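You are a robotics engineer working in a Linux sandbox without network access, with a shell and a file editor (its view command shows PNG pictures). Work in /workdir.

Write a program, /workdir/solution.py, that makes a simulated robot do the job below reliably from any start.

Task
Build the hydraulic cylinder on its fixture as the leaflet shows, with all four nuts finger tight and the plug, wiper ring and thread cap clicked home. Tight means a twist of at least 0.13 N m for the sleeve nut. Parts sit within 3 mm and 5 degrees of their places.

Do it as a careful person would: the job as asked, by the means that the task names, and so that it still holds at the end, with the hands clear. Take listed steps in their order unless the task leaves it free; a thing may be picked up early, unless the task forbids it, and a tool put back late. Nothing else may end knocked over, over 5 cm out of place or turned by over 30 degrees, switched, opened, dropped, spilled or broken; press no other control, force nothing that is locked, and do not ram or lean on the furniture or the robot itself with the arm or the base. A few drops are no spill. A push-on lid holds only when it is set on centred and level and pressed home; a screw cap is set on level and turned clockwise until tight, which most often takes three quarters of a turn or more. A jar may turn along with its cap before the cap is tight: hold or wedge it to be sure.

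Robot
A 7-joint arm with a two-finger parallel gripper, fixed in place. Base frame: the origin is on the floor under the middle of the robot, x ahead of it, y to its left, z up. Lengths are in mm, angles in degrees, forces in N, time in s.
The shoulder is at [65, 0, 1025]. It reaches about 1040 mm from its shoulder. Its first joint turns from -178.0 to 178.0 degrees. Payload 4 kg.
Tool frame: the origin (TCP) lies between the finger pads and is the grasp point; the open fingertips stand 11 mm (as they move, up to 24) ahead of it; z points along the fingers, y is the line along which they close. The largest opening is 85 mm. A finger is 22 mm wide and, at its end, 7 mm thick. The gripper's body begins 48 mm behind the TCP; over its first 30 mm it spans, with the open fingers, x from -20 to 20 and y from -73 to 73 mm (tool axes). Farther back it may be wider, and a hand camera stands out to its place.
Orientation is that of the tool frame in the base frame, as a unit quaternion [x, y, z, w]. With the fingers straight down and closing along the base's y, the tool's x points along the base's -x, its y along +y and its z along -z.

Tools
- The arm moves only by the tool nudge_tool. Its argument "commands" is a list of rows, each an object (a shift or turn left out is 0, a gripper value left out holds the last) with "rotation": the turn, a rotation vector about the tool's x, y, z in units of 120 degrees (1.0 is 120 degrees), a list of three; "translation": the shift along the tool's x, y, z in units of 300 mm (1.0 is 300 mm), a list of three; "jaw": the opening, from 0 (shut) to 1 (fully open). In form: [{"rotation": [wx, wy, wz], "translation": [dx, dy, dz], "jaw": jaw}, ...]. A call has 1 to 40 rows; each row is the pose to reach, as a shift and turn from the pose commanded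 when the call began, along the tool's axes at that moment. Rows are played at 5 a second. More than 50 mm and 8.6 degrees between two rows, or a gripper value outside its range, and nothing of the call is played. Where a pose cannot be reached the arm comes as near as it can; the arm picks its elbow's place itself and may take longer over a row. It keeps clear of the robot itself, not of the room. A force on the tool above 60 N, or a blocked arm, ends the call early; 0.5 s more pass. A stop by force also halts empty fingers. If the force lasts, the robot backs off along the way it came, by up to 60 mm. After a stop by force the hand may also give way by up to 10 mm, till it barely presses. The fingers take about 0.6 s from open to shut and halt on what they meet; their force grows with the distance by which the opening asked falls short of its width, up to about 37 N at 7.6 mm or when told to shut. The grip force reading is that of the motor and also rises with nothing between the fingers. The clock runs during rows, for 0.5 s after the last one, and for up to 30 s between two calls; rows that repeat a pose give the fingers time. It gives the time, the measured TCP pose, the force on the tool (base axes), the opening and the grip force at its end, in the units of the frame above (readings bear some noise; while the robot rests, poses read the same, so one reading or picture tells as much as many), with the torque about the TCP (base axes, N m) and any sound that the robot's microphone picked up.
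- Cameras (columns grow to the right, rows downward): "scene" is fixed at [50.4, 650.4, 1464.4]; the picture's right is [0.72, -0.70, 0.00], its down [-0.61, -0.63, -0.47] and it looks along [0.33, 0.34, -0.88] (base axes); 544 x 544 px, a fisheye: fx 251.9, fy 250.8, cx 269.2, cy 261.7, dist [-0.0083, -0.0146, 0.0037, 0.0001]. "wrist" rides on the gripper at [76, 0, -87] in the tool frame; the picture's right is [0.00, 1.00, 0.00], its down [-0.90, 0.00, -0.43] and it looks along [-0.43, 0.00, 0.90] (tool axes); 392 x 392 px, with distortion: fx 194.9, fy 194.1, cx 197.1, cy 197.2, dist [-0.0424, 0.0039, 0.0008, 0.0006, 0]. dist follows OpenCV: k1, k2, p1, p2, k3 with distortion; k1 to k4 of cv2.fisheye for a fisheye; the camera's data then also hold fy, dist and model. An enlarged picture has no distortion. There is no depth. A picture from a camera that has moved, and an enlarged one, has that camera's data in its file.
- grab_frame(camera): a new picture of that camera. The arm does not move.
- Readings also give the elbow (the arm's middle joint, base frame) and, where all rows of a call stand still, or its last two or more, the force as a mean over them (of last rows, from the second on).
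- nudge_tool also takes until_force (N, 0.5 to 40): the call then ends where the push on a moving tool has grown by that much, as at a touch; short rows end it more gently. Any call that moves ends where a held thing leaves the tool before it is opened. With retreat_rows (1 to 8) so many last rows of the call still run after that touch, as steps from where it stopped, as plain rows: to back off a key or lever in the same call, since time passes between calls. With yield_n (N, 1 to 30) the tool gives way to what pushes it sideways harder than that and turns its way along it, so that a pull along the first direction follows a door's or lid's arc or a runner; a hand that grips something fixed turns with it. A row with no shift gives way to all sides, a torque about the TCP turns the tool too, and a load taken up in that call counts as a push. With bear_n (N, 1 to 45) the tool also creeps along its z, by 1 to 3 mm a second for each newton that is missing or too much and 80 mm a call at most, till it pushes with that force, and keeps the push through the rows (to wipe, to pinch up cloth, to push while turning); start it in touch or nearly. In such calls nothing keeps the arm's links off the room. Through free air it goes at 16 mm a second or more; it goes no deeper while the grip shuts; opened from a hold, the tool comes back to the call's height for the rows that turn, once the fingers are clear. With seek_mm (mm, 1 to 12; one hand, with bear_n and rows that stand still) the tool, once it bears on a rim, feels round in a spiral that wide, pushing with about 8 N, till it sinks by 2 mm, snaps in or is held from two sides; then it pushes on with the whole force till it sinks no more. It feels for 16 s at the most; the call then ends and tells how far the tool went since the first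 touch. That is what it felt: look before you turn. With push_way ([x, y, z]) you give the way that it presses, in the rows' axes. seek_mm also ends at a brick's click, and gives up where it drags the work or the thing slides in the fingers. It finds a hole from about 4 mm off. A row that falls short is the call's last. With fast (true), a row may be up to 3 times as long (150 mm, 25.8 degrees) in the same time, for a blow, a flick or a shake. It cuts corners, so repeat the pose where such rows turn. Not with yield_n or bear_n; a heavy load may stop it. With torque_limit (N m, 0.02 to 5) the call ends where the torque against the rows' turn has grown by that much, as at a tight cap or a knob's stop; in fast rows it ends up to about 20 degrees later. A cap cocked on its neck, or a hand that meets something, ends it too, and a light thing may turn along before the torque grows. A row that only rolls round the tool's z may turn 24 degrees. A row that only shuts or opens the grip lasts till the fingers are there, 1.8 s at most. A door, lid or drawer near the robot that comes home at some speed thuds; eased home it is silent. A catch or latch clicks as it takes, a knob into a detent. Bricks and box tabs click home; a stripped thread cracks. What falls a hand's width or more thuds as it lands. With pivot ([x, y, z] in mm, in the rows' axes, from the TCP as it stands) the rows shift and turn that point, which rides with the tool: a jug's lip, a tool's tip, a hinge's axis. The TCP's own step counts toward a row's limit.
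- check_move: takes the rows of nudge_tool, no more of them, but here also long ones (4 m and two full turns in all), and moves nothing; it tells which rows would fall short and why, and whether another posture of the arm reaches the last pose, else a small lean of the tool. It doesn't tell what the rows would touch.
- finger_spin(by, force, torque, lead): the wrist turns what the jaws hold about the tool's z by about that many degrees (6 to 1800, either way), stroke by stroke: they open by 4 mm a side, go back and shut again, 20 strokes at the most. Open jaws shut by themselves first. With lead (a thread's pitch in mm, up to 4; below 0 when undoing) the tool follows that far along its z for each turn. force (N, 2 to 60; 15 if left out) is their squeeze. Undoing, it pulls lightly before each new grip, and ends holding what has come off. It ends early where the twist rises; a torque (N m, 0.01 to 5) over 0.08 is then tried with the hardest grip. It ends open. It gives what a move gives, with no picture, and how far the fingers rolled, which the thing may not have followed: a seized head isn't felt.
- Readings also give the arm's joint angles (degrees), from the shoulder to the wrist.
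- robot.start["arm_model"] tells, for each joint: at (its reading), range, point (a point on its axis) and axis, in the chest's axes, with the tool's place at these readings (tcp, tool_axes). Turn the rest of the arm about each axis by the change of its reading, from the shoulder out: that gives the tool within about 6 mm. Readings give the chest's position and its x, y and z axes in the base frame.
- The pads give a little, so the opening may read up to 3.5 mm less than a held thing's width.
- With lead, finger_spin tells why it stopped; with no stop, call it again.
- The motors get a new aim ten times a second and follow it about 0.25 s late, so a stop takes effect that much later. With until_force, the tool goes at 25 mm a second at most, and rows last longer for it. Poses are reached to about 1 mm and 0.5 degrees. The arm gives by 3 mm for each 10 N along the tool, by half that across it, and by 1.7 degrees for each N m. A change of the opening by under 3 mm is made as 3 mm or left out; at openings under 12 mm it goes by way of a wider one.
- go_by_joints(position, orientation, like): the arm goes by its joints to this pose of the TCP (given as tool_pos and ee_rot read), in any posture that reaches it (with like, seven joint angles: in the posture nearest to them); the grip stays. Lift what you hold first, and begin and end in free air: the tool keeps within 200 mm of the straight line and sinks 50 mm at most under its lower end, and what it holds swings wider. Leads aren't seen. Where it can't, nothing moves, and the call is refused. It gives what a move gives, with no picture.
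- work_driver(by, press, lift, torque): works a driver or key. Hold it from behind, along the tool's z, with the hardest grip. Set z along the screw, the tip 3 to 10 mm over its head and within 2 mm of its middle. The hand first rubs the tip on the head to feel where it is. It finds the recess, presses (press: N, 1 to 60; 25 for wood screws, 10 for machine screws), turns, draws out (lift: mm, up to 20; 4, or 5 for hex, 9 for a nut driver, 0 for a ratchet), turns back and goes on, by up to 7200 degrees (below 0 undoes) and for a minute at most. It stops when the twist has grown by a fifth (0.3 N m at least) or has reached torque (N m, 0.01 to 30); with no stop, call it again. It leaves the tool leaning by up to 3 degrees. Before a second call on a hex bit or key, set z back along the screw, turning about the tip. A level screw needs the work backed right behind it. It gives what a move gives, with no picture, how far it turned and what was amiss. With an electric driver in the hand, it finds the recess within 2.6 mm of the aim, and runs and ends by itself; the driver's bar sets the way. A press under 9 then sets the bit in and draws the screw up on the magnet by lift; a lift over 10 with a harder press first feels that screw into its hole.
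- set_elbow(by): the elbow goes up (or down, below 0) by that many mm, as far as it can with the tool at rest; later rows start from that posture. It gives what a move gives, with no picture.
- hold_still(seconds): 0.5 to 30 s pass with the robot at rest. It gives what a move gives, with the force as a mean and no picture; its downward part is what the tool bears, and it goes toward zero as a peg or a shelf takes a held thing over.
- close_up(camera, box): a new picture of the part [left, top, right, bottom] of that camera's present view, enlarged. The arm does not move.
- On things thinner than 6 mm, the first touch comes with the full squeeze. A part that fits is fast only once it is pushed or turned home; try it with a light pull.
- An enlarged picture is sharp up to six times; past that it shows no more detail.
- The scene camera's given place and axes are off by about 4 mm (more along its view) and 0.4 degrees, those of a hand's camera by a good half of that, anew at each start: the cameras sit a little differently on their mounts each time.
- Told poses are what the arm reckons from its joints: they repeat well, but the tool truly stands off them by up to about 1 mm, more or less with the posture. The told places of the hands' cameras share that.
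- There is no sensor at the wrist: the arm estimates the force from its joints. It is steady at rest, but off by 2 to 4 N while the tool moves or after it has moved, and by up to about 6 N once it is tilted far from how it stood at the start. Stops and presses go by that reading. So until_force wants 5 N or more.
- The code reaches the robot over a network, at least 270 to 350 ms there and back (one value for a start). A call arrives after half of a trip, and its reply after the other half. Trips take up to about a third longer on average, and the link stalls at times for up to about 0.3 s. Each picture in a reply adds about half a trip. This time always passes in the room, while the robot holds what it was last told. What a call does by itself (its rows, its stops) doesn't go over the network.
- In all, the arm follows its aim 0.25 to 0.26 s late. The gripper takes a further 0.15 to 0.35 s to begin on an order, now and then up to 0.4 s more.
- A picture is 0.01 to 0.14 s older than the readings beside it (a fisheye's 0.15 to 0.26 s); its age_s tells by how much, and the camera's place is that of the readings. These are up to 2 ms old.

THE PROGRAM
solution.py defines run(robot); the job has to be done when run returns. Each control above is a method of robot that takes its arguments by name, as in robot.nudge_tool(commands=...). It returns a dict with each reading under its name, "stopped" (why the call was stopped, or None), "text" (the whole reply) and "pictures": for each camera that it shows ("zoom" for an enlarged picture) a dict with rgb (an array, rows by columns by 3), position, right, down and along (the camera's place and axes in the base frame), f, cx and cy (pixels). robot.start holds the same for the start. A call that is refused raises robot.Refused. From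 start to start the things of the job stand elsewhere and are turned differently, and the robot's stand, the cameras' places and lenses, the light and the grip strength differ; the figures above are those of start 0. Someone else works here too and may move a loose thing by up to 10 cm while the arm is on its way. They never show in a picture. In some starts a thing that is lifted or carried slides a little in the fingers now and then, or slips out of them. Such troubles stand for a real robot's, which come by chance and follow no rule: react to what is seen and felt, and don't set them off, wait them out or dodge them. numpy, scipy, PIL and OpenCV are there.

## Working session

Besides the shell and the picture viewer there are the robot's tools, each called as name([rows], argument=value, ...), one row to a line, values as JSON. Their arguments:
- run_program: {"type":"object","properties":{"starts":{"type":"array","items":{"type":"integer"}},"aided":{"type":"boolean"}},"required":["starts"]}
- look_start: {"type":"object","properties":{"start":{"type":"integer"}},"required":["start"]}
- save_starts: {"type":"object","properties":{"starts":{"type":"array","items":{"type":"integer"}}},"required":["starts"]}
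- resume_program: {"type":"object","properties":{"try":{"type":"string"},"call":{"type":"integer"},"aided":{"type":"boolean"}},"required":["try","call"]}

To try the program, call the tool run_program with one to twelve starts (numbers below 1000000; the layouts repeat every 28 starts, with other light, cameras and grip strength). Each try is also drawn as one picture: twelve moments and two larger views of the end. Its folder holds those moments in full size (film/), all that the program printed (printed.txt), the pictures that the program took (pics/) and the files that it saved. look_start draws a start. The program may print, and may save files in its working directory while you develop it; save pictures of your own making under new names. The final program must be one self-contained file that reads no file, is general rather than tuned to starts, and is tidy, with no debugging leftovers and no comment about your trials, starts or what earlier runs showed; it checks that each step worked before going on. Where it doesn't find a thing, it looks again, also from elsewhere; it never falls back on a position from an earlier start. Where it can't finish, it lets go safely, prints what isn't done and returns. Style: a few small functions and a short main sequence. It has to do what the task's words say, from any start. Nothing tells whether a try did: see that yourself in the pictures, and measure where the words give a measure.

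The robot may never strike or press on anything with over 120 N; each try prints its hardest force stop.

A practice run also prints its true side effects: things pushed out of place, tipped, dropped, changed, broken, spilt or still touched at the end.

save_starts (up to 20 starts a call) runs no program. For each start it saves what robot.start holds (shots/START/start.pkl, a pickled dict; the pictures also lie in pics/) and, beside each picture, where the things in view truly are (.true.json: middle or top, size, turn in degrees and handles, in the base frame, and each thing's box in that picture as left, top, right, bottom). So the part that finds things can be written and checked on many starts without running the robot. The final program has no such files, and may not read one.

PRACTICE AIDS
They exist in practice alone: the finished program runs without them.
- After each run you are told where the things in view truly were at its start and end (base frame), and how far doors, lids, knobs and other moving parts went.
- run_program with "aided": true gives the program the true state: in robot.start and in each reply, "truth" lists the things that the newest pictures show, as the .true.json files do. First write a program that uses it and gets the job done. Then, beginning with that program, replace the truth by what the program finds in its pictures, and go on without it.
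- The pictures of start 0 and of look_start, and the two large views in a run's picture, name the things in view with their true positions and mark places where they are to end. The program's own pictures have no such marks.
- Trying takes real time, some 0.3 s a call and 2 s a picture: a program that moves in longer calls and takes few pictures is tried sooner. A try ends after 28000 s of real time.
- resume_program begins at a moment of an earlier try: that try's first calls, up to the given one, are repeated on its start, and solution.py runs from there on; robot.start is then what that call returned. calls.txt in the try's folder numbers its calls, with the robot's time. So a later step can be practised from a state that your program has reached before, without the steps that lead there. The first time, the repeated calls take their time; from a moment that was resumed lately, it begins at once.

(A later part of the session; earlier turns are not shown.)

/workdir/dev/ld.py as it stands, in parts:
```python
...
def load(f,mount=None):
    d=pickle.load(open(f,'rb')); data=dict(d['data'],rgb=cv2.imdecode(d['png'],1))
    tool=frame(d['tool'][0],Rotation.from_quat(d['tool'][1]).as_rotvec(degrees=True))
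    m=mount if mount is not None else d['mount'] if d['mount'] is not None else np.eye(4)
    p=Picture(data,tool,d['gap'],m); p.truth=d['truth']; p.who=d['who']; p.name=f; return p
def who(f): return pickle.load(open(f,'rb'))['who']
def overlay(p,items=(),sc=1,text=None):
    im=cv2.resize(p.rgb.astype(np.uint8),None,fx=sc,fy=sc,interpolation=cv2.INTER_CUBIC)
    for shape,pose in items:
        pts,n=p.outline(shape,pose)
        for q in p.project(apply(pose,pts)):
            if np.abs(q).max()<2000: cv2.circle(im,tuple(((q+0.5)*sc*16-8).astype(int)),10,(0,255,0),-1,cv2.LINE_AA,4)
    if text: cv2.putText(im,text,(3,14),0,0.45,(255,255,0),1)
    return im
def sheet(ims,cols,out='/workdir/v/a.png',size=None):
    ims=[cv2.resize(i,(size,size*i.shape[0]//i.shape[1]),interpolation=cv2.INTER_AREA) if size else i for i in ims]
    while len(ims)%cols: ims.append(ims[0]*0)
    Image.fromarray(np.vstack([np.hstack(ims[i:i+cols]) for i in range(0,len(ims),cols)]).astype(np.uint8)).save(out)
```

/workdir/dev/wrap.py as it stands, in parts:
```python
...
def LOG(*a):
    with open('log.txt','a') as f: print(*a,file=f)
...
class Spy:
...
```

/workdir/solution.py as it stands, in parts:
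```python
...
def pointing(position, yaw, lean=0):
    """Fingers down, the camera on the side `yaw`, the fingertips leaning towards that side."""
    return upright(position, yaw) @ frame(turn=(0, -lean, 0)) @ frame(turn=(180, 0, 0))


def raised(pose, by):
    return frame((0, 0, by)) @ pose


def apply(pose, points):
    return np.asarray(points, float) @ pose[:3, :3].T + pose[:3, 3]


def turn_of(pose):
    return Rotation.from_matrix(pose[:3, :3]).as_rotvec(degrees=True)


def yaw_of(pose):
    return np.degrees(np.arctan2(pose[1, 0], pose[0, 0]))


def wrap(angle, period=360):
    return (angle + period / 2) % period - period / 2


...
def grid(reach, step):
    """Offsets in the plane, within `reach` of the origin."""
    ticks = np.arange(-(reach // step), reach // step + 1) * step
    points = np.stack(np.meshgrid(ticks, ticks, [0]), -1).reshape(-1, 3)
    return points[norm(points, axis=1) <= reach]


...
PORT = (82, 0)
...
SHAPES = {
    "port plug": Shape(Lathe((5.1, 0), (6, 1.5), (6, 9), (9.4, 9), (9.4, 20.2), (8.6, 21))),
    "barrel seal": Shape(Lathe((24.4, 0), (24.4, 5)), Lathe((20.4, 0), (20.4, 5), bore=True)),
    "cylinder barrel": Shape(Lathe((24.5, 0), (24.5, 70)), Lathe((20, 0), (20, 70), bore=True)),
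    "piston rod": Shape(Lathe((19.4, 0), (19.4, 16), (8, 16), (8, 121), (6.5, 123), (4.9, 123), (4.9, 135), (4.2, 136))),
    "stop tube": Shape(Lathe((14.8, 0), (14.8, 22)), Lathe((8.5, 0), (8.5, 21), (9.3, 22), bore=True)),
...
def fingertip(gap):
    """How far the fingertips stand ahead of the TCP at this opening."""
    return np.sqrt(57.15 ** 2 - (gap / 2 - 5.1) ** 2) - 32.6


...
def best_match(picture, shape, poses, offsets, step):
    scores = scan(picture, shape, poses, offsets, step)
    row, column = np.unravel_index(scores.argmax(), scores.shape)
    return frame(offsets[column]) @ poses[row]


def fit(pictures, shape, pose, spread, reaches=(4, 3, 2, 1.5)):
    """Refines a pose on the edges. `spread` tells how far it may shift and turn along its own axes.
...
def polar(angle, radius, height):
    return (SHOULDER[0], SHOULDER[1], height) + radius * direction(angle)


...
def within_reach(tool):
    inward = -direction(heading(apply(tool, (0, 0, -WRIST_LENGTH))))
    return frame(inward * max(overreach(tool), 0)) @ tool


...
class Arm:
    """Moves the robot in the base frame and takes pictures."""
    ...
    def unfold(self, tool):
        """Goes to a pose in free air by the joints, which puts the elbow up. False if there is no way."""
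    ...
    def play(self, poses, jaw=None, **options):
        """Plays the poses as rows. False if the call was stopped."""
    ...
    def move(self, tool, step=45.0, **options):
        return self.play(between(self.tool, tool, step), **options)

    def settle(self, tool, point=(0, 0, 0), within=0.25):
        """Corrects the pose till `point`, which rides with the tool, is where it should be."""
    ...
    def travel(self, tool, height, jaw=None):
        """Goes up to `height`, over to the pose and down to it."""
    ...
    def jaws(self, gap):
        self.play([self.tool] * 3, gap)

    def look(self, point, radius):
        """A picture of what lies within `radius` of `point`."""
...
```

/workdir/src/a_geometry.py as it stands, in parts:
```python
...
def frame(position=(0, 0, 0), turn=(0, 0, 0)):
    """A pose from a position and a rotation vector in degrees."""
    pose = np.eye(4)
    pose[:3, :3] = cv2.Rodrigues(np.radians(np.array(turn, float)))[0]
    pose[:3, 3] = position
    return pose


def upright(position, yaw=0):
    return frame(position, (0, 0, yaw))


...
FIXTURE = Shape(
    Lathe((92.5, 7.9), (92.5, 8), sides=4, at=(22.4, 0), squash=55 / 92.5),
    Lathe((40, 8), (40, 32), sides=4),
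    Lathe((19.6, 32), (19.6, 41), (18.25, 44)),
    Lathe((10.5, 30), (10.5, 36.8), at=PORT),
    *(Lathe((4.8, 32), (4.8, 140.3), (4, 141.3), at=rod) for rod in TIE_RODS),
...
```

run_program(starts=[2,3,14,22,27,8], aided=true)

```text
start 2: the program ran to its end; ended at 30 s after 14 calls; force stops 0; side effects: none; picture: runs/011_start2/film.png
truly, at the start (base frame, mm): barrel seal middle [224.0, 595.0, 754.0], turned -41.0 degrees; cylinder barrel middle [227.0, 389.0, 775.0], turned -119.0 degrees; piston rod middle [46.0, 696.0, 808.0], turned -25.0 degrees; stop tube middle [378.0, 582.0, 751.0], turned 92.0 degrees; gland bush middle [297.0, 646.0, 749.0], turned -123.0 degrees; head cap middle [448.0, 312.0, 754.0], turned -104.0 degrees; sleeve nut middle [442.0, 574.0, 750.0], turned 48.0 degrees; sleeve nut middle [455.0, 185.0, 750.0], turned 172.0 degrees; sleeve nut middle [287.0, 324.0, 750.0], turned 94.0 degrees; sleeve nut middle [467.0, 483.0, 750.0], turned -29.0 degrees; wiper ring middle [518.0, 193.0, 745.0], turned 52.0 degrees; port plug middle [520.0, 449.0, 750.0], turned -17.0 degrees; thread cap middle [529.0, 390.0, 749.0], turned -17.0 degrees; seal rest middle [224.0, 595.0, 746.0], turned -41.0 degrees
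truly, at the end (base frame, mm): barrel seal middle [224.0, 595.0, 754.0], turned -41.0 degrees; cylinder barrel middle [227.0, 389.0, 775.0], turned -119.0 degrees; piston rod middle [46.0, 696.0, 808.0], turned -25.0 degrees; stop tube middle [378.0, 582.0, 751.0], turned 92.0 degrees; gland bush middle [297.0, 646.0, 749.0], turned -123.0 degrees; head cap middle [448.0, 312.0, 754.0], turned -104.0 degrees; sleeve nut middle [442.0, 574.0, 750.0], turned 48.0 degrees; sleeve nut middle [455.0, 185.0, 750.0], turned 172.0 degrees; sleeve nut middle [287.0, 324.0, 750.0], turned 94.0 degrees; sleeve nut middle [467.0, 483.0, 750.0], turned -29.0 degrees; wiper ring middle [518.0, 193.0, 745.0], turned 52.0 degrees; port plug middle [520.0, 449.0, 750.0], turned -17.0 degrees; seal rest middle [224.0, 595.0, 746.0], turned -41.0 degrees; cylinder leaflet middle [513.0, 688.0, 873.0], turned -43.0 degrees
fix [318.23 474.39 739.45] -45.04 r 540 mount [-0.22  2.14 -5.14] [-0.28 -0.03 -0.06]

start 3: the program ran to its end; ended at 31 s after 14 calls; force stops 0; side effects: none; picture: runs/011_start3/film.png
truly, at the start (base frame, mm): barrel seal middle [292.0, 383.0, 754.0], turned -69.0 degrees; cylinder barrel middle [126.0, 710.0, 775.0], turned -129.0 degrees; piston rod middle [125.0, 503.0, 808.0], turned 140.0 degrees; stop tube middle [219.0, 784.0, 751.0], turned -110.0 degrees; gland bush middle [351.0, 677.0, 749.0], turned -107.0 degrees; head cap middle [469.0, 578.0, 754.0], turned 163.0 degrees; sleeve nut middle [444.0, 235.0, 750.0], turned 26.0 degrees; sleeve nut middle [694.0, 318.0, 750.0], turned -58.0 degrees; sleeve nut middle [608.0, 466.0, 750.0], turned -122.0 degrees; sleeve nut middle [677.0, 236.0, 750.0], turned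 -118.0 degrees; wiper ring middle [554.0, 504.0, 745.0], turned 20.0 degrees; port plug middle [712.0, 409.0, 750.0], turned 167.0 degrees; thread cap middle [391.0, 316.0, 749.0], turned 2.0 degrees
truly, at the end (base frame, mm): barrel seal middle [292.0, 383.0, 754.0], turned -69.0 degrees; cylinder barrel middle [126.0, 710.0, 775.0], turned -129.0 degrees; piston rod middle [125.0, 503.0, 808.0], turned 140.0 degrees; stop tube middle [219.0, 784.0, 751.0], turned -110.0 degrees; gland bush middle [351.0, 677.0, 749.0], turned -107.0 degrees; head cap middle [469.0, 578.0, 754.0], turned 163.0 degrees; sleeve nut middle [444.0, 235.0, 750.0], turned 26.0 degrees; sleeve nut middle [694.0, 318.0, 750.0], turned -58.0 degrees; sleeve nut middle [608.0, 466.0, 750.0], turned -122.0 degrees; sleeve nut middle [677.0, 236.0, 750.0], turned -118.0 degrees; wiper ring middle [554.0, 504.0, 745.0], turned 20.0 degrees; port plug middle [712.0, 409.0, 750.0], turned 167.0 degrees; thread cap middle [391.0, 316.0, 749.0], turned 2.0 degrees; seal rest middle [292.0, 383.0, 746.0], turned -69.0 degrees; cylinder leaflet middle [650.0, 703.0, 873.0], turned -45.0 degrees
fix [425.48 438.75 738.48] -45.21 r 571 mount [-0.72 -0.67  2.9 ] [-0.14  0.21  0.04]

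start 14: the program ran to its end; ended at 29 s after 14 calls; force stops 0; side effects: none; picture: runs/011_start14/film.png
truly, at the start (base frame, mm): barrel seal middle [301.0, 446.0, 754.0], turned -38.0 degrees; cylinder barrel middle [162.0, 702.0, 775.0], turned -17.0 degrees; piston rod middle [341.0, 697.0, 808.0], turned 10.0 degrees; stop tube middle [266.0, 846.0, 751.0], turned 167.0 degrees; gland bush middle [456.0, 695.0, 749.0], turned 31.0 degrees; head cap middle [709.0, 163.0, 754.0], turned 105.0 degrees; sleeve nut middle [540.0, 159.0, 750.0], turned -135.0 degrees; sleeve nut middle [611.0, 265.0, 750.0], turned -144.0 degrees; sleeve nut middle [568.0, 392.0, 750.0], turned 63.0 degrees; sleeve nut middle [472.0, 276.0, 750.0], turned 29.0 degrees; wiper ring middle [512.0, 534.0, 745.0], turned -4.0 degrees; port plug middle [678.0, 380.0, 750.0], turned 53.0 degrees; thread cap middle [383.0, 386.0, 749.0], turned 71.0 degrees; seal rest middle [301.0, 446.0, 746.0], turned -38.0 degrees
truly, at the end (base frame, mm): barrel seal middle [301.0, 446.0, 754.0], turned -38.0 degrees; cylinder barrel middle [162.0, 702.0, 775.0], turned -17.0 degrees; piston rod middle [341.0, 697.0, 808.0], turned 10.0 degrees; gland bush middle [456.0, 695.0, 749.0], turned 31.0 degrees; head cap middle [709.0, 163.0, 754.0], turned 105.0 degrees; sleeve nut middle [611.0, 265.0, 750.0], turned -144.0 degrees; sleeve nut middle [568.0, 392.0, 750.0], turned 63.0 degrees; sleeve nut middle [472.0, 276.0, 750.0], turned 29.0 degrees; wiper ring middle [512.0, 534.0, 745.0], turned -4.0 degrees; thread cap middle [383.0, 386.0, 749.0], turned 71.0 degrees; seal rest middle [301.0, 446.0, 746.0], turned -38.0 degrees; cylinder leaflet middle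 [686.0, 680.0, 873.0], turned -48.0 degrees
fix [423.32 508.41 738.6 ] -44.89 r 625 mount [-0.81 -0.39 -0.73] [ 0.15 -0.04 -0.07]

start 22: the program ran to its end; ended at 28 s after 14 calls; force stops 0; side effects: none; picture: runs/011_start22/film.png
truly, at the start (base frame, mm): barrel seal middle [262.0, 460.0, 754.0], turned -22.0 degrees; cylinder barrel middle [440.0, 568.0, 775.0], turned -36.0 degrees; piston rod middle [606.0, 513.0, 808.0], turned -8.0 degrees; stop tube middle [370.0, 419.0, 751.0], turned -90.0 degrees; gland bush middle [363.0, 711.0, 749.0], turned 10.0 degrees; head cap middle [865.0, 196.0, 754.0], turned -28.0 degrees; sleeve nut middle [651.0, 402.0, 750.0], turned -39.0 degrees; sleeve nut middle [479.0, 334.0, 750.0], turned 112.0 degrees; wiper ring middle [662.0, 297.0, 745.0], turned -84.0 degrees; port plug middle [488.0, 287.0, 750.0], turned -160.0 degrees; thread cap middle [594.0, 327.0, 749.0], turned -38.0 degrees; seal rest middle [262.0, 460.0, 746.0], turned -22.0 degrees
truly, at the end (base frame, mm): cylinder barrel middle [440.0, 568.0, 775.0], turned -36.0 degrees; piston rod middle [606.0, 513.0, 808.0], turned -8.0 degrees; stop tube middle [370.0, 419.0, 751.0], turned -90.0 degrees; head cap middle [865.0, 196.0, 754.0], turned -28.0 degrees; sleeve nut middle [423.0, 229.0, 750.0], turned 64.0 degrees; sleeve nut middle [651.0, 402.0, 750.0], turned -39.0 degrees; sleeve nut middle [479.0, 334.0, 750.0], turned 112.0 degrees; sleeve nut middle [498.0, 163.0, 750.0], turned 131.0 degrees; port plug middle [488.0, 287.0, 750.0], turned -160.0 degrees; thread cap middle [594.0, 327.0, 749.0], turned -38.0 degrees; seal rest middle [262.0, 460.0, 746.0], turned -22.0 degrees; cylinder leaflet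 middle [734.0, 627.0, 873.0], turned -46.0 degrees
fix [495.24 438.54 739.88] -45.03 r 618 mount [ 1.2  -1.06 -2.05] [-0.09  0.09  0.05]

start 27: the program ran to its end; ended at 33 s after 14 calls; force stops 0; side effects: none; picture: runs/011_start27/film.png
truly, at the start (base frame, mm): barrel seal middle [588.0, 441.0, 754.0], turned -58.0 degrees; cylinder barrel middle [724.0, 367.0, 775.0], turned -126.0 degrees; piston rod middle [527.0, 547.0, 808.0], turned 73.0 degrees; stop tube middle [639.0, 371.0, 751.0], turned 120.0 degrees; gland bush middle [624.0, 530.0, 749.0], turned -174.0 degrees; head cap middle [644.0, -45.0, 754.0], turned -7.0 degrees; sleeve nut middle [498.0, 169.0, 750.0], turned 115.0 degrees; sleeve nut middle [727.0, -153.0, 750.0], turned -18.0 degrees; sleeve nut middle [585.0, 43.0, 750.0], turned 120.0 degrees; sleeve nut middle [718.0, 166.0, 750.0], turned 175.0 degrees; wiper ring middle [781.0, -101.0, 745.0], turned 20.0 degrees; port plug middle [561.0, 1.0, 750.0], turned 33.0 degrees; thread cap middle [494.0, 52.0, 749.0], turned 111.0 degrees
truly, at the end (base frame, mm): barrel seal middle [588.0, 441.0, 754.0], turned -58.0 degrees; cylinder barrel middle [724.0, 367.0, 775.0], turned -126.0 degrees; piston rod middle [527.0, 547.0, 808.0], turned 73.0 degrees; stop tube middle [639.0, 371.0, 751.0], turned 120.0 degrees; gland bush middle [624.0, 530.0, 749.0], turned -174.0 degrees; head cap middle [644.0, -45.0, 754.0], turned -7.0 degrees; sleeve nut middle [498.0, 169.0, 750.0], turned 115.0 degrees; sleeve nut middle [727.0, -153.0, 750.0], turned -18.0 degrees; sleeve nut middle [585.0, 43.0, 750.0], turned 120.0 degrees; sleeve nut middle [718.0, 166.0, 750.0], turned 175.0 degrees; wiper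 ring middle [781.0, -101.0, 745.0], turned 20.0 degrees; port plug middle [561.0, 1.0, 750.0], turned 33.0 degrees; thread cap middle [494.0, 52.0, 749.0], turned 111.0 degrees; seal rest middle [588.0, 441.0, 746.0], turned -58.0 degrees; cylinder leaflet middle [947.0, 141.0, 873.0], turned -88.0 degrees
fix [609.59 209.87 739.15] -90.1 r 588 mount [-1.26  0.61 -3.36] [-0.18  0.01 -0.25]

start 8: the program ran to its end; ended at 30 s after 14 calls; force stops 0; side effects: none; picture: runs/011_start8/film.png
truly, at the start (base frame, mm): barrel seal middle [408.0, 389.0, 754.0], turned -63.0 degrees; cylinder barrel middle [637.0, 90.0, 775.0], turned 171.0 degrees; piston rod middle [491.0, 581.0, 808.0], turned -91.0 degrees; stop tube middle [688.0, 280.0, 751.0], turned 136.0 degrees; gland bush middle [698.0, 412.0, 749.0], turned -112.0 degrees; head cap middle [736.0, -13.0, 754.0], turned -121.0 degrees; sleeve nut middle [420.0, 282.0, 750.0], turned -112.0 degrees; sleeve nut middle [637.0, 253.0, 750.0], turned 100.0 degrees; sleeve nut middle [609.0, -77.0, 750.0], turned -1.0 degrees; sleeve nut middle [466.0, -2.0, 750.0], turned -32.0 degrees; wiper ring middle [457.0, 132.0, 745.0], turned 64.0 degrees; port plug middle [573.0, 138.0, 751.0], turned 8.0 degrees; thread cap middle [428.0, 79.0, 749.0], turned 71.0 degrees
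truly, at the end (base frame, mm): barrel seal middle [408.0, 389.0, 754.0], turned -63.0 degrees; cylinder barrel middle [637.0, 90.0, 775.0], turned 171.0 degrees; piston rod middle [491.0, 581.0, 808.0], turned -91.0 degrees; stop tube middle [688.0, 280.0, 751.0], turned 136.0 degrees; gland bush middle [698.0, 412.0, 749.0], turned -112.0 degrees; head cap middle [736.0, -13.0, 754.0], turned -121.0 degrees; sleeve nut middle [420.0, 282.0, 750.0], turned -112.0 degrees; sleeve nut middle [637.0, 253.0, 750.0], turned 100.0 degrees; sleeve nut middle [609.0, -77.0, 750.0], turned -1.0 degrees; sleeve nut middle [466.0, -2.0, 750.0], turned -32.0 degrees; wiper ring middle [457.0, 132.0, 745.0], turned 64.0 degrees; port plug middle [573.0, 138.0, 751.0], turned 8.0 degrees; thread cap middle [428.0, 79.0, 749.0], turned 71.0 degrees; seal rest middle [408.0, 389.0, 746.0], turned -63.0 degrees; cylinder leaflet middle [917.0, 355.0, 873.0], turned -87.0 degrees
fix [560.89 259.91 739.22] -89.94 r 564 mount [-0.52  1.53 -3.09] [-0.03  0.08  0.02]
```

```bash
cd /workdir; grep -h calib runs/011_*/log.txt; cut -c1-250 runs/011_start22/log.txt; python3 - <<'E'
exec(open('dev/ld.py').read())
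ims=[]
fx=upright((495.24,438.54,739.88),-45.03); M=frame((1.2,-1.06,-2.05),(-0.09,0.09,0.05))
for f in sorted(glob.glob('runs/011_start22/p0*.pk'))[1:]:
    p=load(f,M); ims.append(overlay(p,[(FIXTURE,fx)]))
sheet(ims,3)
E
```

```text
calib 6 [-0.21  1.31 -0.26  0.14 -0.84 -0.34 -0.82  0.16 -0.03 -0.09] [0.42, 0.25, 0.38, 0.21, 0.41, 0.4]
calib 6 [-0.01  0.01 -0.03 -0.02 -0.81 -0.39 -0.73  0.15 -0.04 -0.07] [0.44, 0.21, 0.36, 0.21, 0.42, 0.37]
calib 6 [-1.11 -4.18  3.84 -0.61 -0.19  2.18 -5.06 -0.27 -0.04 -0.05] [0.44, 0.41, 0.24, 0.11, 0.23, 0.37]
calib 6 [-0.   -0.    0.06  0.01 -0.22  2.14 -5.14 -0.28 -0.03 -0.06] [0.39, 0.38, 0.24, 0.1, 0.23, 0.35]
calib 6 [ 2.32 -0.24  1.69 -0.41  1.22 -1.04 -2.05 -0.08  0.09  0.05] [0.18, 0.25, 0.15, 0.28, 0.4, 0.43]
calib 6 [-0.    0.   -0.01 -0.01  1.2  -1.06 -2.05 -0.09  0.09  0.05] [0.18, 0.25, 0.15, 0.28, 0.4, 0.44]
calib 6 [ 0.89 -0.16 -0.02  0.6  -1.27  0.63 -3.36 -0.17  0.01 -0.24] [0.15, 0.35, 0.49, 0.28, 0.29, 0.25]
calib 6 [ 0.   -0.   -0.01  0.01 -1.26  0.61 -3.36 -0.18  0.01 -0.25] [0.15, 0.34, 0.48, 0.28, 0.29, 0.24]
calib 6 [ 1.39 -2.5  -2.26 -0.04 -0.72 -0.65  2.89 -0.13  0.21  0.03] [0.82, 0.31, 0.36, 0.29, 0.25, 0.29]
calib 6 [-0.    0.   -0.01 -0.   -0.72 -0.67  2.9  -0.14  0.21  0.04] [0.82, 0.31, 0.36, 0.3, 0.24, 0.29]
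calib 6 [ 2.24 -0.43  0.48 -0.09 -0.53  1.83 -3.17  0.04  0.08  0.05] [0.59, 1.27, 0.54, 0.4, 0.37, 0.6]
calib 6 [-0.07 -0.02  0.19  0.03 -0.52  1.53 -3.09 -0.03  0.08  0.02] [0.65, 0.97, 0.45, 0.34, 0.5, 0.84]
1 5.8 go_by_ unfold<search_fixture<locate_fixture {} p[412.7, 295.3, 1130.5] yaw39.9 z[7.6 6.3] F[0.8, 1.4, -1.7] T[-0.21, 0.13, -0.06] g85.3/0.0 j[40, 13, 1, 77, 0, 80, 0]  
2 close_up look<search_fixture<locate_fixture {'camera': 'wrist', 'box': [0, 0, 392, 392]}
3 8.9 nudge_ travel<locate_fixture {'commands': 7, 'd': [83.4, -45.9, 217.5], 'jaw': -1.0} p[474.3, 408.0, 930.2] yaw45.6 z[18.8 19.1] F[0.1, 0.2, -1.1] T[0.16, -0.07, -0.11] g85.3/0.0 j[43, 27, -2, 102, 1, 23, 0]  
4 close_up look<locate_fixture {'camera': 'wrist', 'box': [116, 116, 278, 278]}
5 14.1 nudge_ travel<locate_fixture {'commands': 20, 'd': [11.8, 11.8, 23.6], 'jaw': -1.0} p[498.6, 415.0, 915.4] yaw-99.7 z[ 0.2 -0. ] F[-0.9, -1.0, -1.5] T[0.11, -0.24, -0.09] g85.3/0.1 j[60, 49, 38, 62, -28, 77, -126]  
6 close_up look<locate_fixture {'camera': 'wrist', 'box': [110, 108, 286, 284]}
7 17.4 nudge_ travel<locate_fixture {'commands': 10, 'd': [-12.1, -16.6, 0.6], 'jaw': -1.0} p[516.6, 424.4, 914.9] yaw-29.4 z[0.1 0.4] F[0.6, 1.7, 0.2] T[-0.15, 0.1, -0.03] g85.3/0.0 j[52, 50, 23, 56, -18, 77, -62]  
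8 close_up look<locate_fixture {'camera': 'wrist', 'box': [109, 108, 285, 284]}
9 20.8 nudge_ travel<locate_fixture {'commands': 11, 'd': [-13.2, -17.9, 0.2], 'jaw': -1.0} p[514.4, 446.4, 914.1] yaw45.3 z[-0.2 -0.4] F[2.6, 0.7, -0.8] T[-0.01, 0.27, 0.11] g85.3/0.1 j[47, 52, 6, 50, -5, 79, 3]  
10 close_up look<locate_fixture {'camera': 'wrist', 'box': [108, 108, 284, 284]}
11 24.2 nudge_ travel<locate_fixture {'commands': 11, 'd': [-14.1, -18.3, -0.7], 'jaw': -1.0} p[490.7, 448.7, 915.2] yaw120.5 z[-0.1  0.3] F[1.1, 0.7, -1.5] T[0.0, 0.17, 0.02] g85.3/0.0 j[42, 49, -9, 55, 7, 76, 71]  
12 close_up look<locate_fixture {'camera': 'wrist', 'box': [109, 109, 285, 285]}
13 27.4 nudge_ travel<locate_fixture {'commands': 10, 'd': [-12.1, -16.5, 0.3], 'jaw': -1.0} p[482.7, 429.7, 915.0] yaw-169.3 z[0.1 0. ] F[0.4, 2.8, 0.9] T[-0.31, 0.17, 0.06] g85.3/0.1 j[34, 48, -25, 61, 20, 75, 134]  
14 close_up look<locate_fixture {'camera': 'wrist', 'box': [109, 108, 285, 284]}
calib 6 [ 2.32 -0.24  1.69 -0.41  1.22 -1.04 -2.05 -0.08  0.09  0.05] [0.18, 0.25, 0.15, 0.28, 0.4, 0.43]
calib 6 [-0.    0.   -0.01 -0.01  1.2  -1.06 -2.05 -0.09  0.09  0.05] [0.18, 0.25, 0.15, 0.28, 0.4, 0.44]
```

View /workdir/v/a.png

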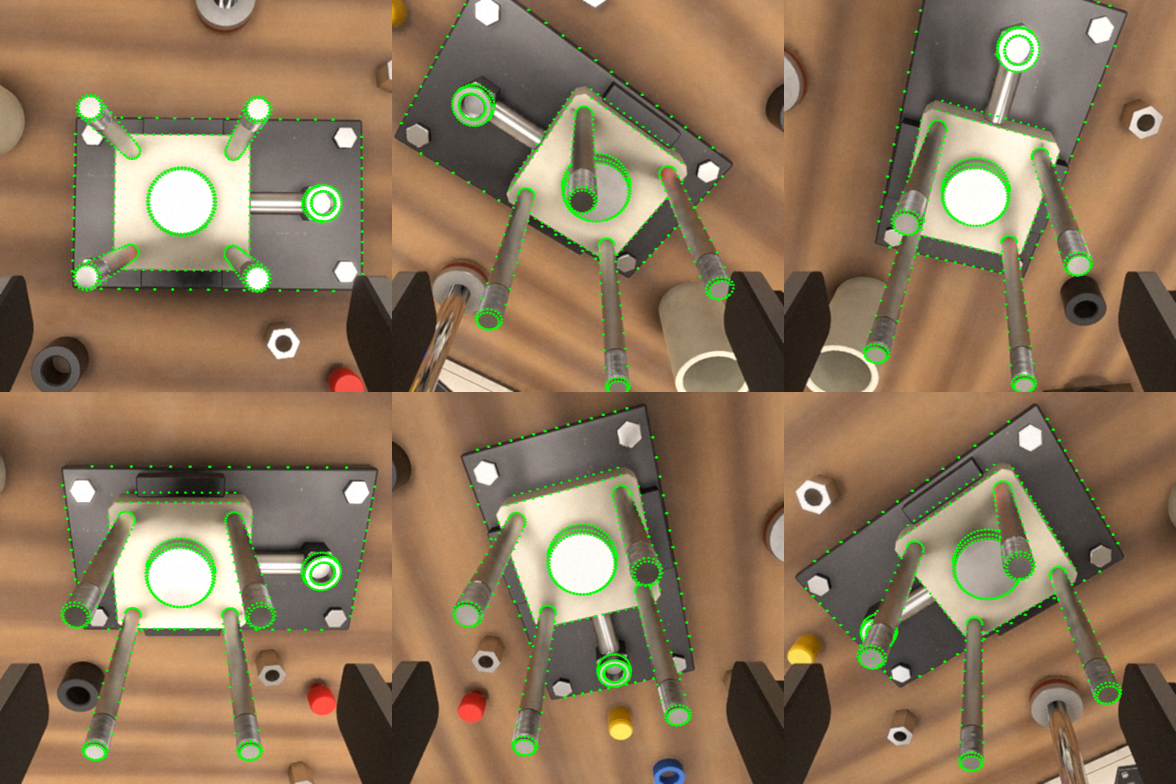

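```bash
cd /workdir; cat > dev/x0.py <<'E'
GRIPS = {"port plug": (18.8, 10.5), "barrel seal": (48.8, 0), "cylinder barrel": (49, 48), "piston rod": (16, 96), "stop tube": (29.6, 12),
 "gland bush": (48.8, 11), "head cap": (26, 18.5), "sleeve nut": (17.2, 9), "wiper ring": (26, 2), "thread cap": (18, 6)}
T2={'barrel seal':(224,595,752,-41),'cylinder barrel':(227,389,740,0),'piston rod':(46,696,740,0),'stop tube':(378,582,740,0),'gland bush':(297,646,740,0),
 'head cap':(448,312,740,-104),'sleeve nut':[(442,574,740,48),(455,185,740,172),(287,324,740,94),(467,483,740,-29)],'wiper ring':(518,193,740,0),'port plug':(520,449,740,0),'thread cap':(529,390,740,0)}
def show(tag,p): LOG('   ',tag,p[:3,3].round(2),turn_of(p).round(2))
def tru(robot,name,fx):
    for t in robot._last or []:
        if t['name']==name: LOG('    TRUTH',name,apply(inv(fx),t['centre']).round(1),'yaw',round(wrap(t['yaw']-yaw_of(fx))),'tilt',t['tilt'],t['foot_top_z'])
def inhand(arm,name,held):
    S=SHAPES[name]; pose=arm.tool@held
    pic=arm.look(apply(pose,(0,0,S.height/2 if S.height<50 else 15)),S.radius+18)
    pose,share=fit([pic],S,pose,(2,0.5,2,0.5,2,2),(8,6,4,3,2))
    new=inv(arm.tool)@pose; show('inhand %.2f'%share,inv(held)@new); return new
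def pick(arm,fx,name,t,yaw,gap=0,extra=14):
    S=SHAPES[name]; w,tip=GRIPS[name]
    pose=upright((t[0],t[1],t[2]-740+fx[2,3]),t[3])
    g=lambda p: pointing(apply(p,(0,0,tip+fingertip(w))),yaw)
    hover=within_reach(raised(g(pose),max(60,S.height-tip+15)))
    arm.travel(hover,fx[2,3]+215,min(w+extra,85))
    pic=arm.look(apply(pose,(0,0,S.height/2)),S.radius+S.height/4+15)
    p2=best_match(pic,S,[pose],grid(4,0.5),0.5)
    p2,share=fit([pic],S,p2,(2,2,0.5,0.01,0.01,3))
    show('found %.2f'%share,inv(pose)@p2)
    arm.move(raised(g(p2),8),20); arm.settle(raised(g(p2),8)); arm.move(g(p2),3); arm.settle(g(p2),within=0.4)
    arm.jaws(gap)
    held=inv(arm.tool)@p2
    if name not in('head cap','sleeve nut'): held=held@upright((0,0,0),yaw-t[3])
    arm.move(raised(arm.tool,8),4); arm.move(within_reach(raised(arm.tool,30)),10)
    return inhand(arm,name,held)
def over(arm,fx,name,held,at,z,yaw,height=215):
    target=fx@upright((*at,z),yaw)@inv(held)
    arm.travel(raised(target,10),fx[2,3]+height+max(0,(held[2,3]-40)))
    held=inhand(arm,name,held); target=fx@upright((*at,z),yaw)@inv(held)
    arm.move(target,5); arm.settle(target,held[:3,3])
    return held
def foot(arm,fx,held,tag='foot'): show(tag,inv(fx)@arm.tool@held)
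def down(arm,fx,held,z,step=1,force=8):
    d=(inv(fx)@arm.tool@held)[2,3]-z
    r=arm.move(raised(arm.tool,-d),step,until_force=force); foot(arm,fx,held); return r
def bear(arm,fx,held,n,rows=8,**k):
    arm.play([arm.tool]*rows,bear_n=n,**k); foot(arm,fx,held)
def release(arm,fx,name,extra=8,up=60):
    arm.jaws(GRIPS[name][0]+extra); arm.move(raised(arm.tool,8),4); arm.move(within_reach(raised(arm.tool,up)),20)
def check(robot,arm,fx,name,at,z,rad=45):
    arm.look(apply(fx,(*at,z)),rad); tru(robot,name,fx)
def known(robot):
    arm=Arm(robot); arm.mount=frame((-0.22,2.14,-5.14),(-0.28,-0.03,-0.06)); return arm,upright((318.23,474.39,739.45),-45.04)
def run(robot): _run(Spy(robot))
E
cat > dev/e9.py <<'E'
def _run(robot):
    arm,fx=known(robot)
    arm.unfold(pointing(polar(60,480,1050),60))
    n='port plug'
    held=pick(arm,fx,n,T2[n],45)
    held=over(arm,fx,n,held,PORT,41,90)
    check(robot,arm,fx,n,PORT,40)
    down(arm,fx,held,25); check(robot,arm,fx,n,PORT,40)
    for f in (15,30,45):
        bear(arm,fx,held,f); check(robot,arm,fx,n,PORT,40)
    bear(arm,fx,held,3)
    release(arm,fx,n); check(robot,arm,fx,n,PORT,40)
    n='barrel seal'
    held=pick(arm,fx,n,T2[n],49,gap=47)
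    held=over(arm,fx,n,held,(0,0),146,90)
    down(arm,fx,held,80,5); check(robot,arm,fx,n,(0,0),70)
    down(arm,fx,held,50,2); check(robot,arm,fx,n,(0,0),45)
    down(arm,fx,held,32,1); check(robot,arm,fx,n,(0,0),40)
    release(arm,fx,n,up=120); check(robot,arm,fx,n,(0,0),40)
E
cat > dev/mk.sh <<'E'
cd /workdir; cat src/*.py dev/wrap.py "$@" > solution.py
E
cat > dev/lg.sh <<'E'
# compact log view
grep -v close_up "$1/log.txt" | sed -E "s/'commands'/n/; s/'jaw': -1.0//; s/ j\[[^]]*\]//; s/nudge_ //; s/'//g; s/  +/ /g" | cut -c1-${2:-230}
E
cat > dev/pv.py <<'E'
exec(open('/workdir/dev/ld.py').read())
d=sys.argv[1]; fs=sorted(glob.glob(d+'/p0*.pk'))
if len(sys.argv)>4: fs=[f for f in fs if eval(sys.argv[4],dict(n=int(f[-7:-3]),w=who(f)))]
sheet([overlay(load(f),text=f[-7:-3]+' '+who(f)[5:25]) for f in fs],int(sys.argv[2]),size=int(sys.argv[3]))
E
sh dev/mk.sh dev/x0.py dev/e9.py
```

```text
(no output)
```

run_program(starts=[2], aided=true)

```text
start 2: the program ran to its end; ended at 120 s after 80 calls; force stops 0; side effects: none; picture: runs/012_start2/film.png
truly, at the start (base frame, mm): barrel seal middle [224.0, 595.0, 754.0], turned -41.0 degrees; cylinder barrel middle [227.0, 389.0, 775.0], turned -119.0 degrees; piston rod middle [46.0, 696.0, 808.0], turned -25.0 degrees; stop tube middle [378.0, 582.0, 751.0], turned 92.0 degrees; gland bush middle [297.0, 646.0, 749.0], turned -123.0 degrees; head cap middle [448.0, 312.0, 754.0], turned -104.0 degrees; sleeve nut middle [442.0, 574.0, 750.0], turned 48.0 degrees; sleeve nut middle [455.0, 185.0, 750.0], turned 172.0 degrees; sleeve nut middle [287.0, 324.0, 750.0], turned 94.0 degrees; sleeve nut middle [467.0, 483.0, 750.0], turned -29.0 degrees; wiper ring middle [518.0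, 193.0, 745.0], turned 52.0 degrees; port plug middle [520.0, 449.0, 750.0], turned -17.0 degrees; thread cap middle [529.0, 390.0, 749.0], turned -17.0 degrees; seal rest middle [224.0, 595.0, 746.0], turned -41.0 degrees
truly, at the end (base frame, mm): barrel seal middle [224.0, 595.0, 754.0], turned -41.0 degrees; cylinder barrel middle [227.0, 389.0, 775.0], turned -119.0 degrees; piston rod middle [46.0, 696.0, 808.0], turned -25.0 degrees; stop tube middle [378.0, 582.0, 751.0], turned 92.0 degrees; gland bush middle [297.0, 646.0, 749.0], turned -123.0 degrees; head cap middle [448.0, 312.0, 754.0], turned -104.0 degrees; sleeve nut middle [442.0, 574.0, 750.0], turned 48.0 degrees; sleeve nut middle [455.0, 185.0, 750.0], turned 172.0 degrees; sleeve nut middle [287.0, 324.0, 750.0], turned 94.0 degrees; sleeve nut middle [467.0, 483.0, 750.0], turned -29.0 degrees; wiper ring middle [518.0, 193.0, 745.0], turned 52.0 degrees; port plug middle [376.0, 416.0, 779.0], turned -16.0 degrees; thread cap middle [529.0, 390.0, 749.0], turned -17.0 degrees; seal rest middle [224.0, 595.0, 746.0], turned -41.0 degrees; cylinder leaflet middle [513.0, 688.0, 873.0], turned -43.0 degrees
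```

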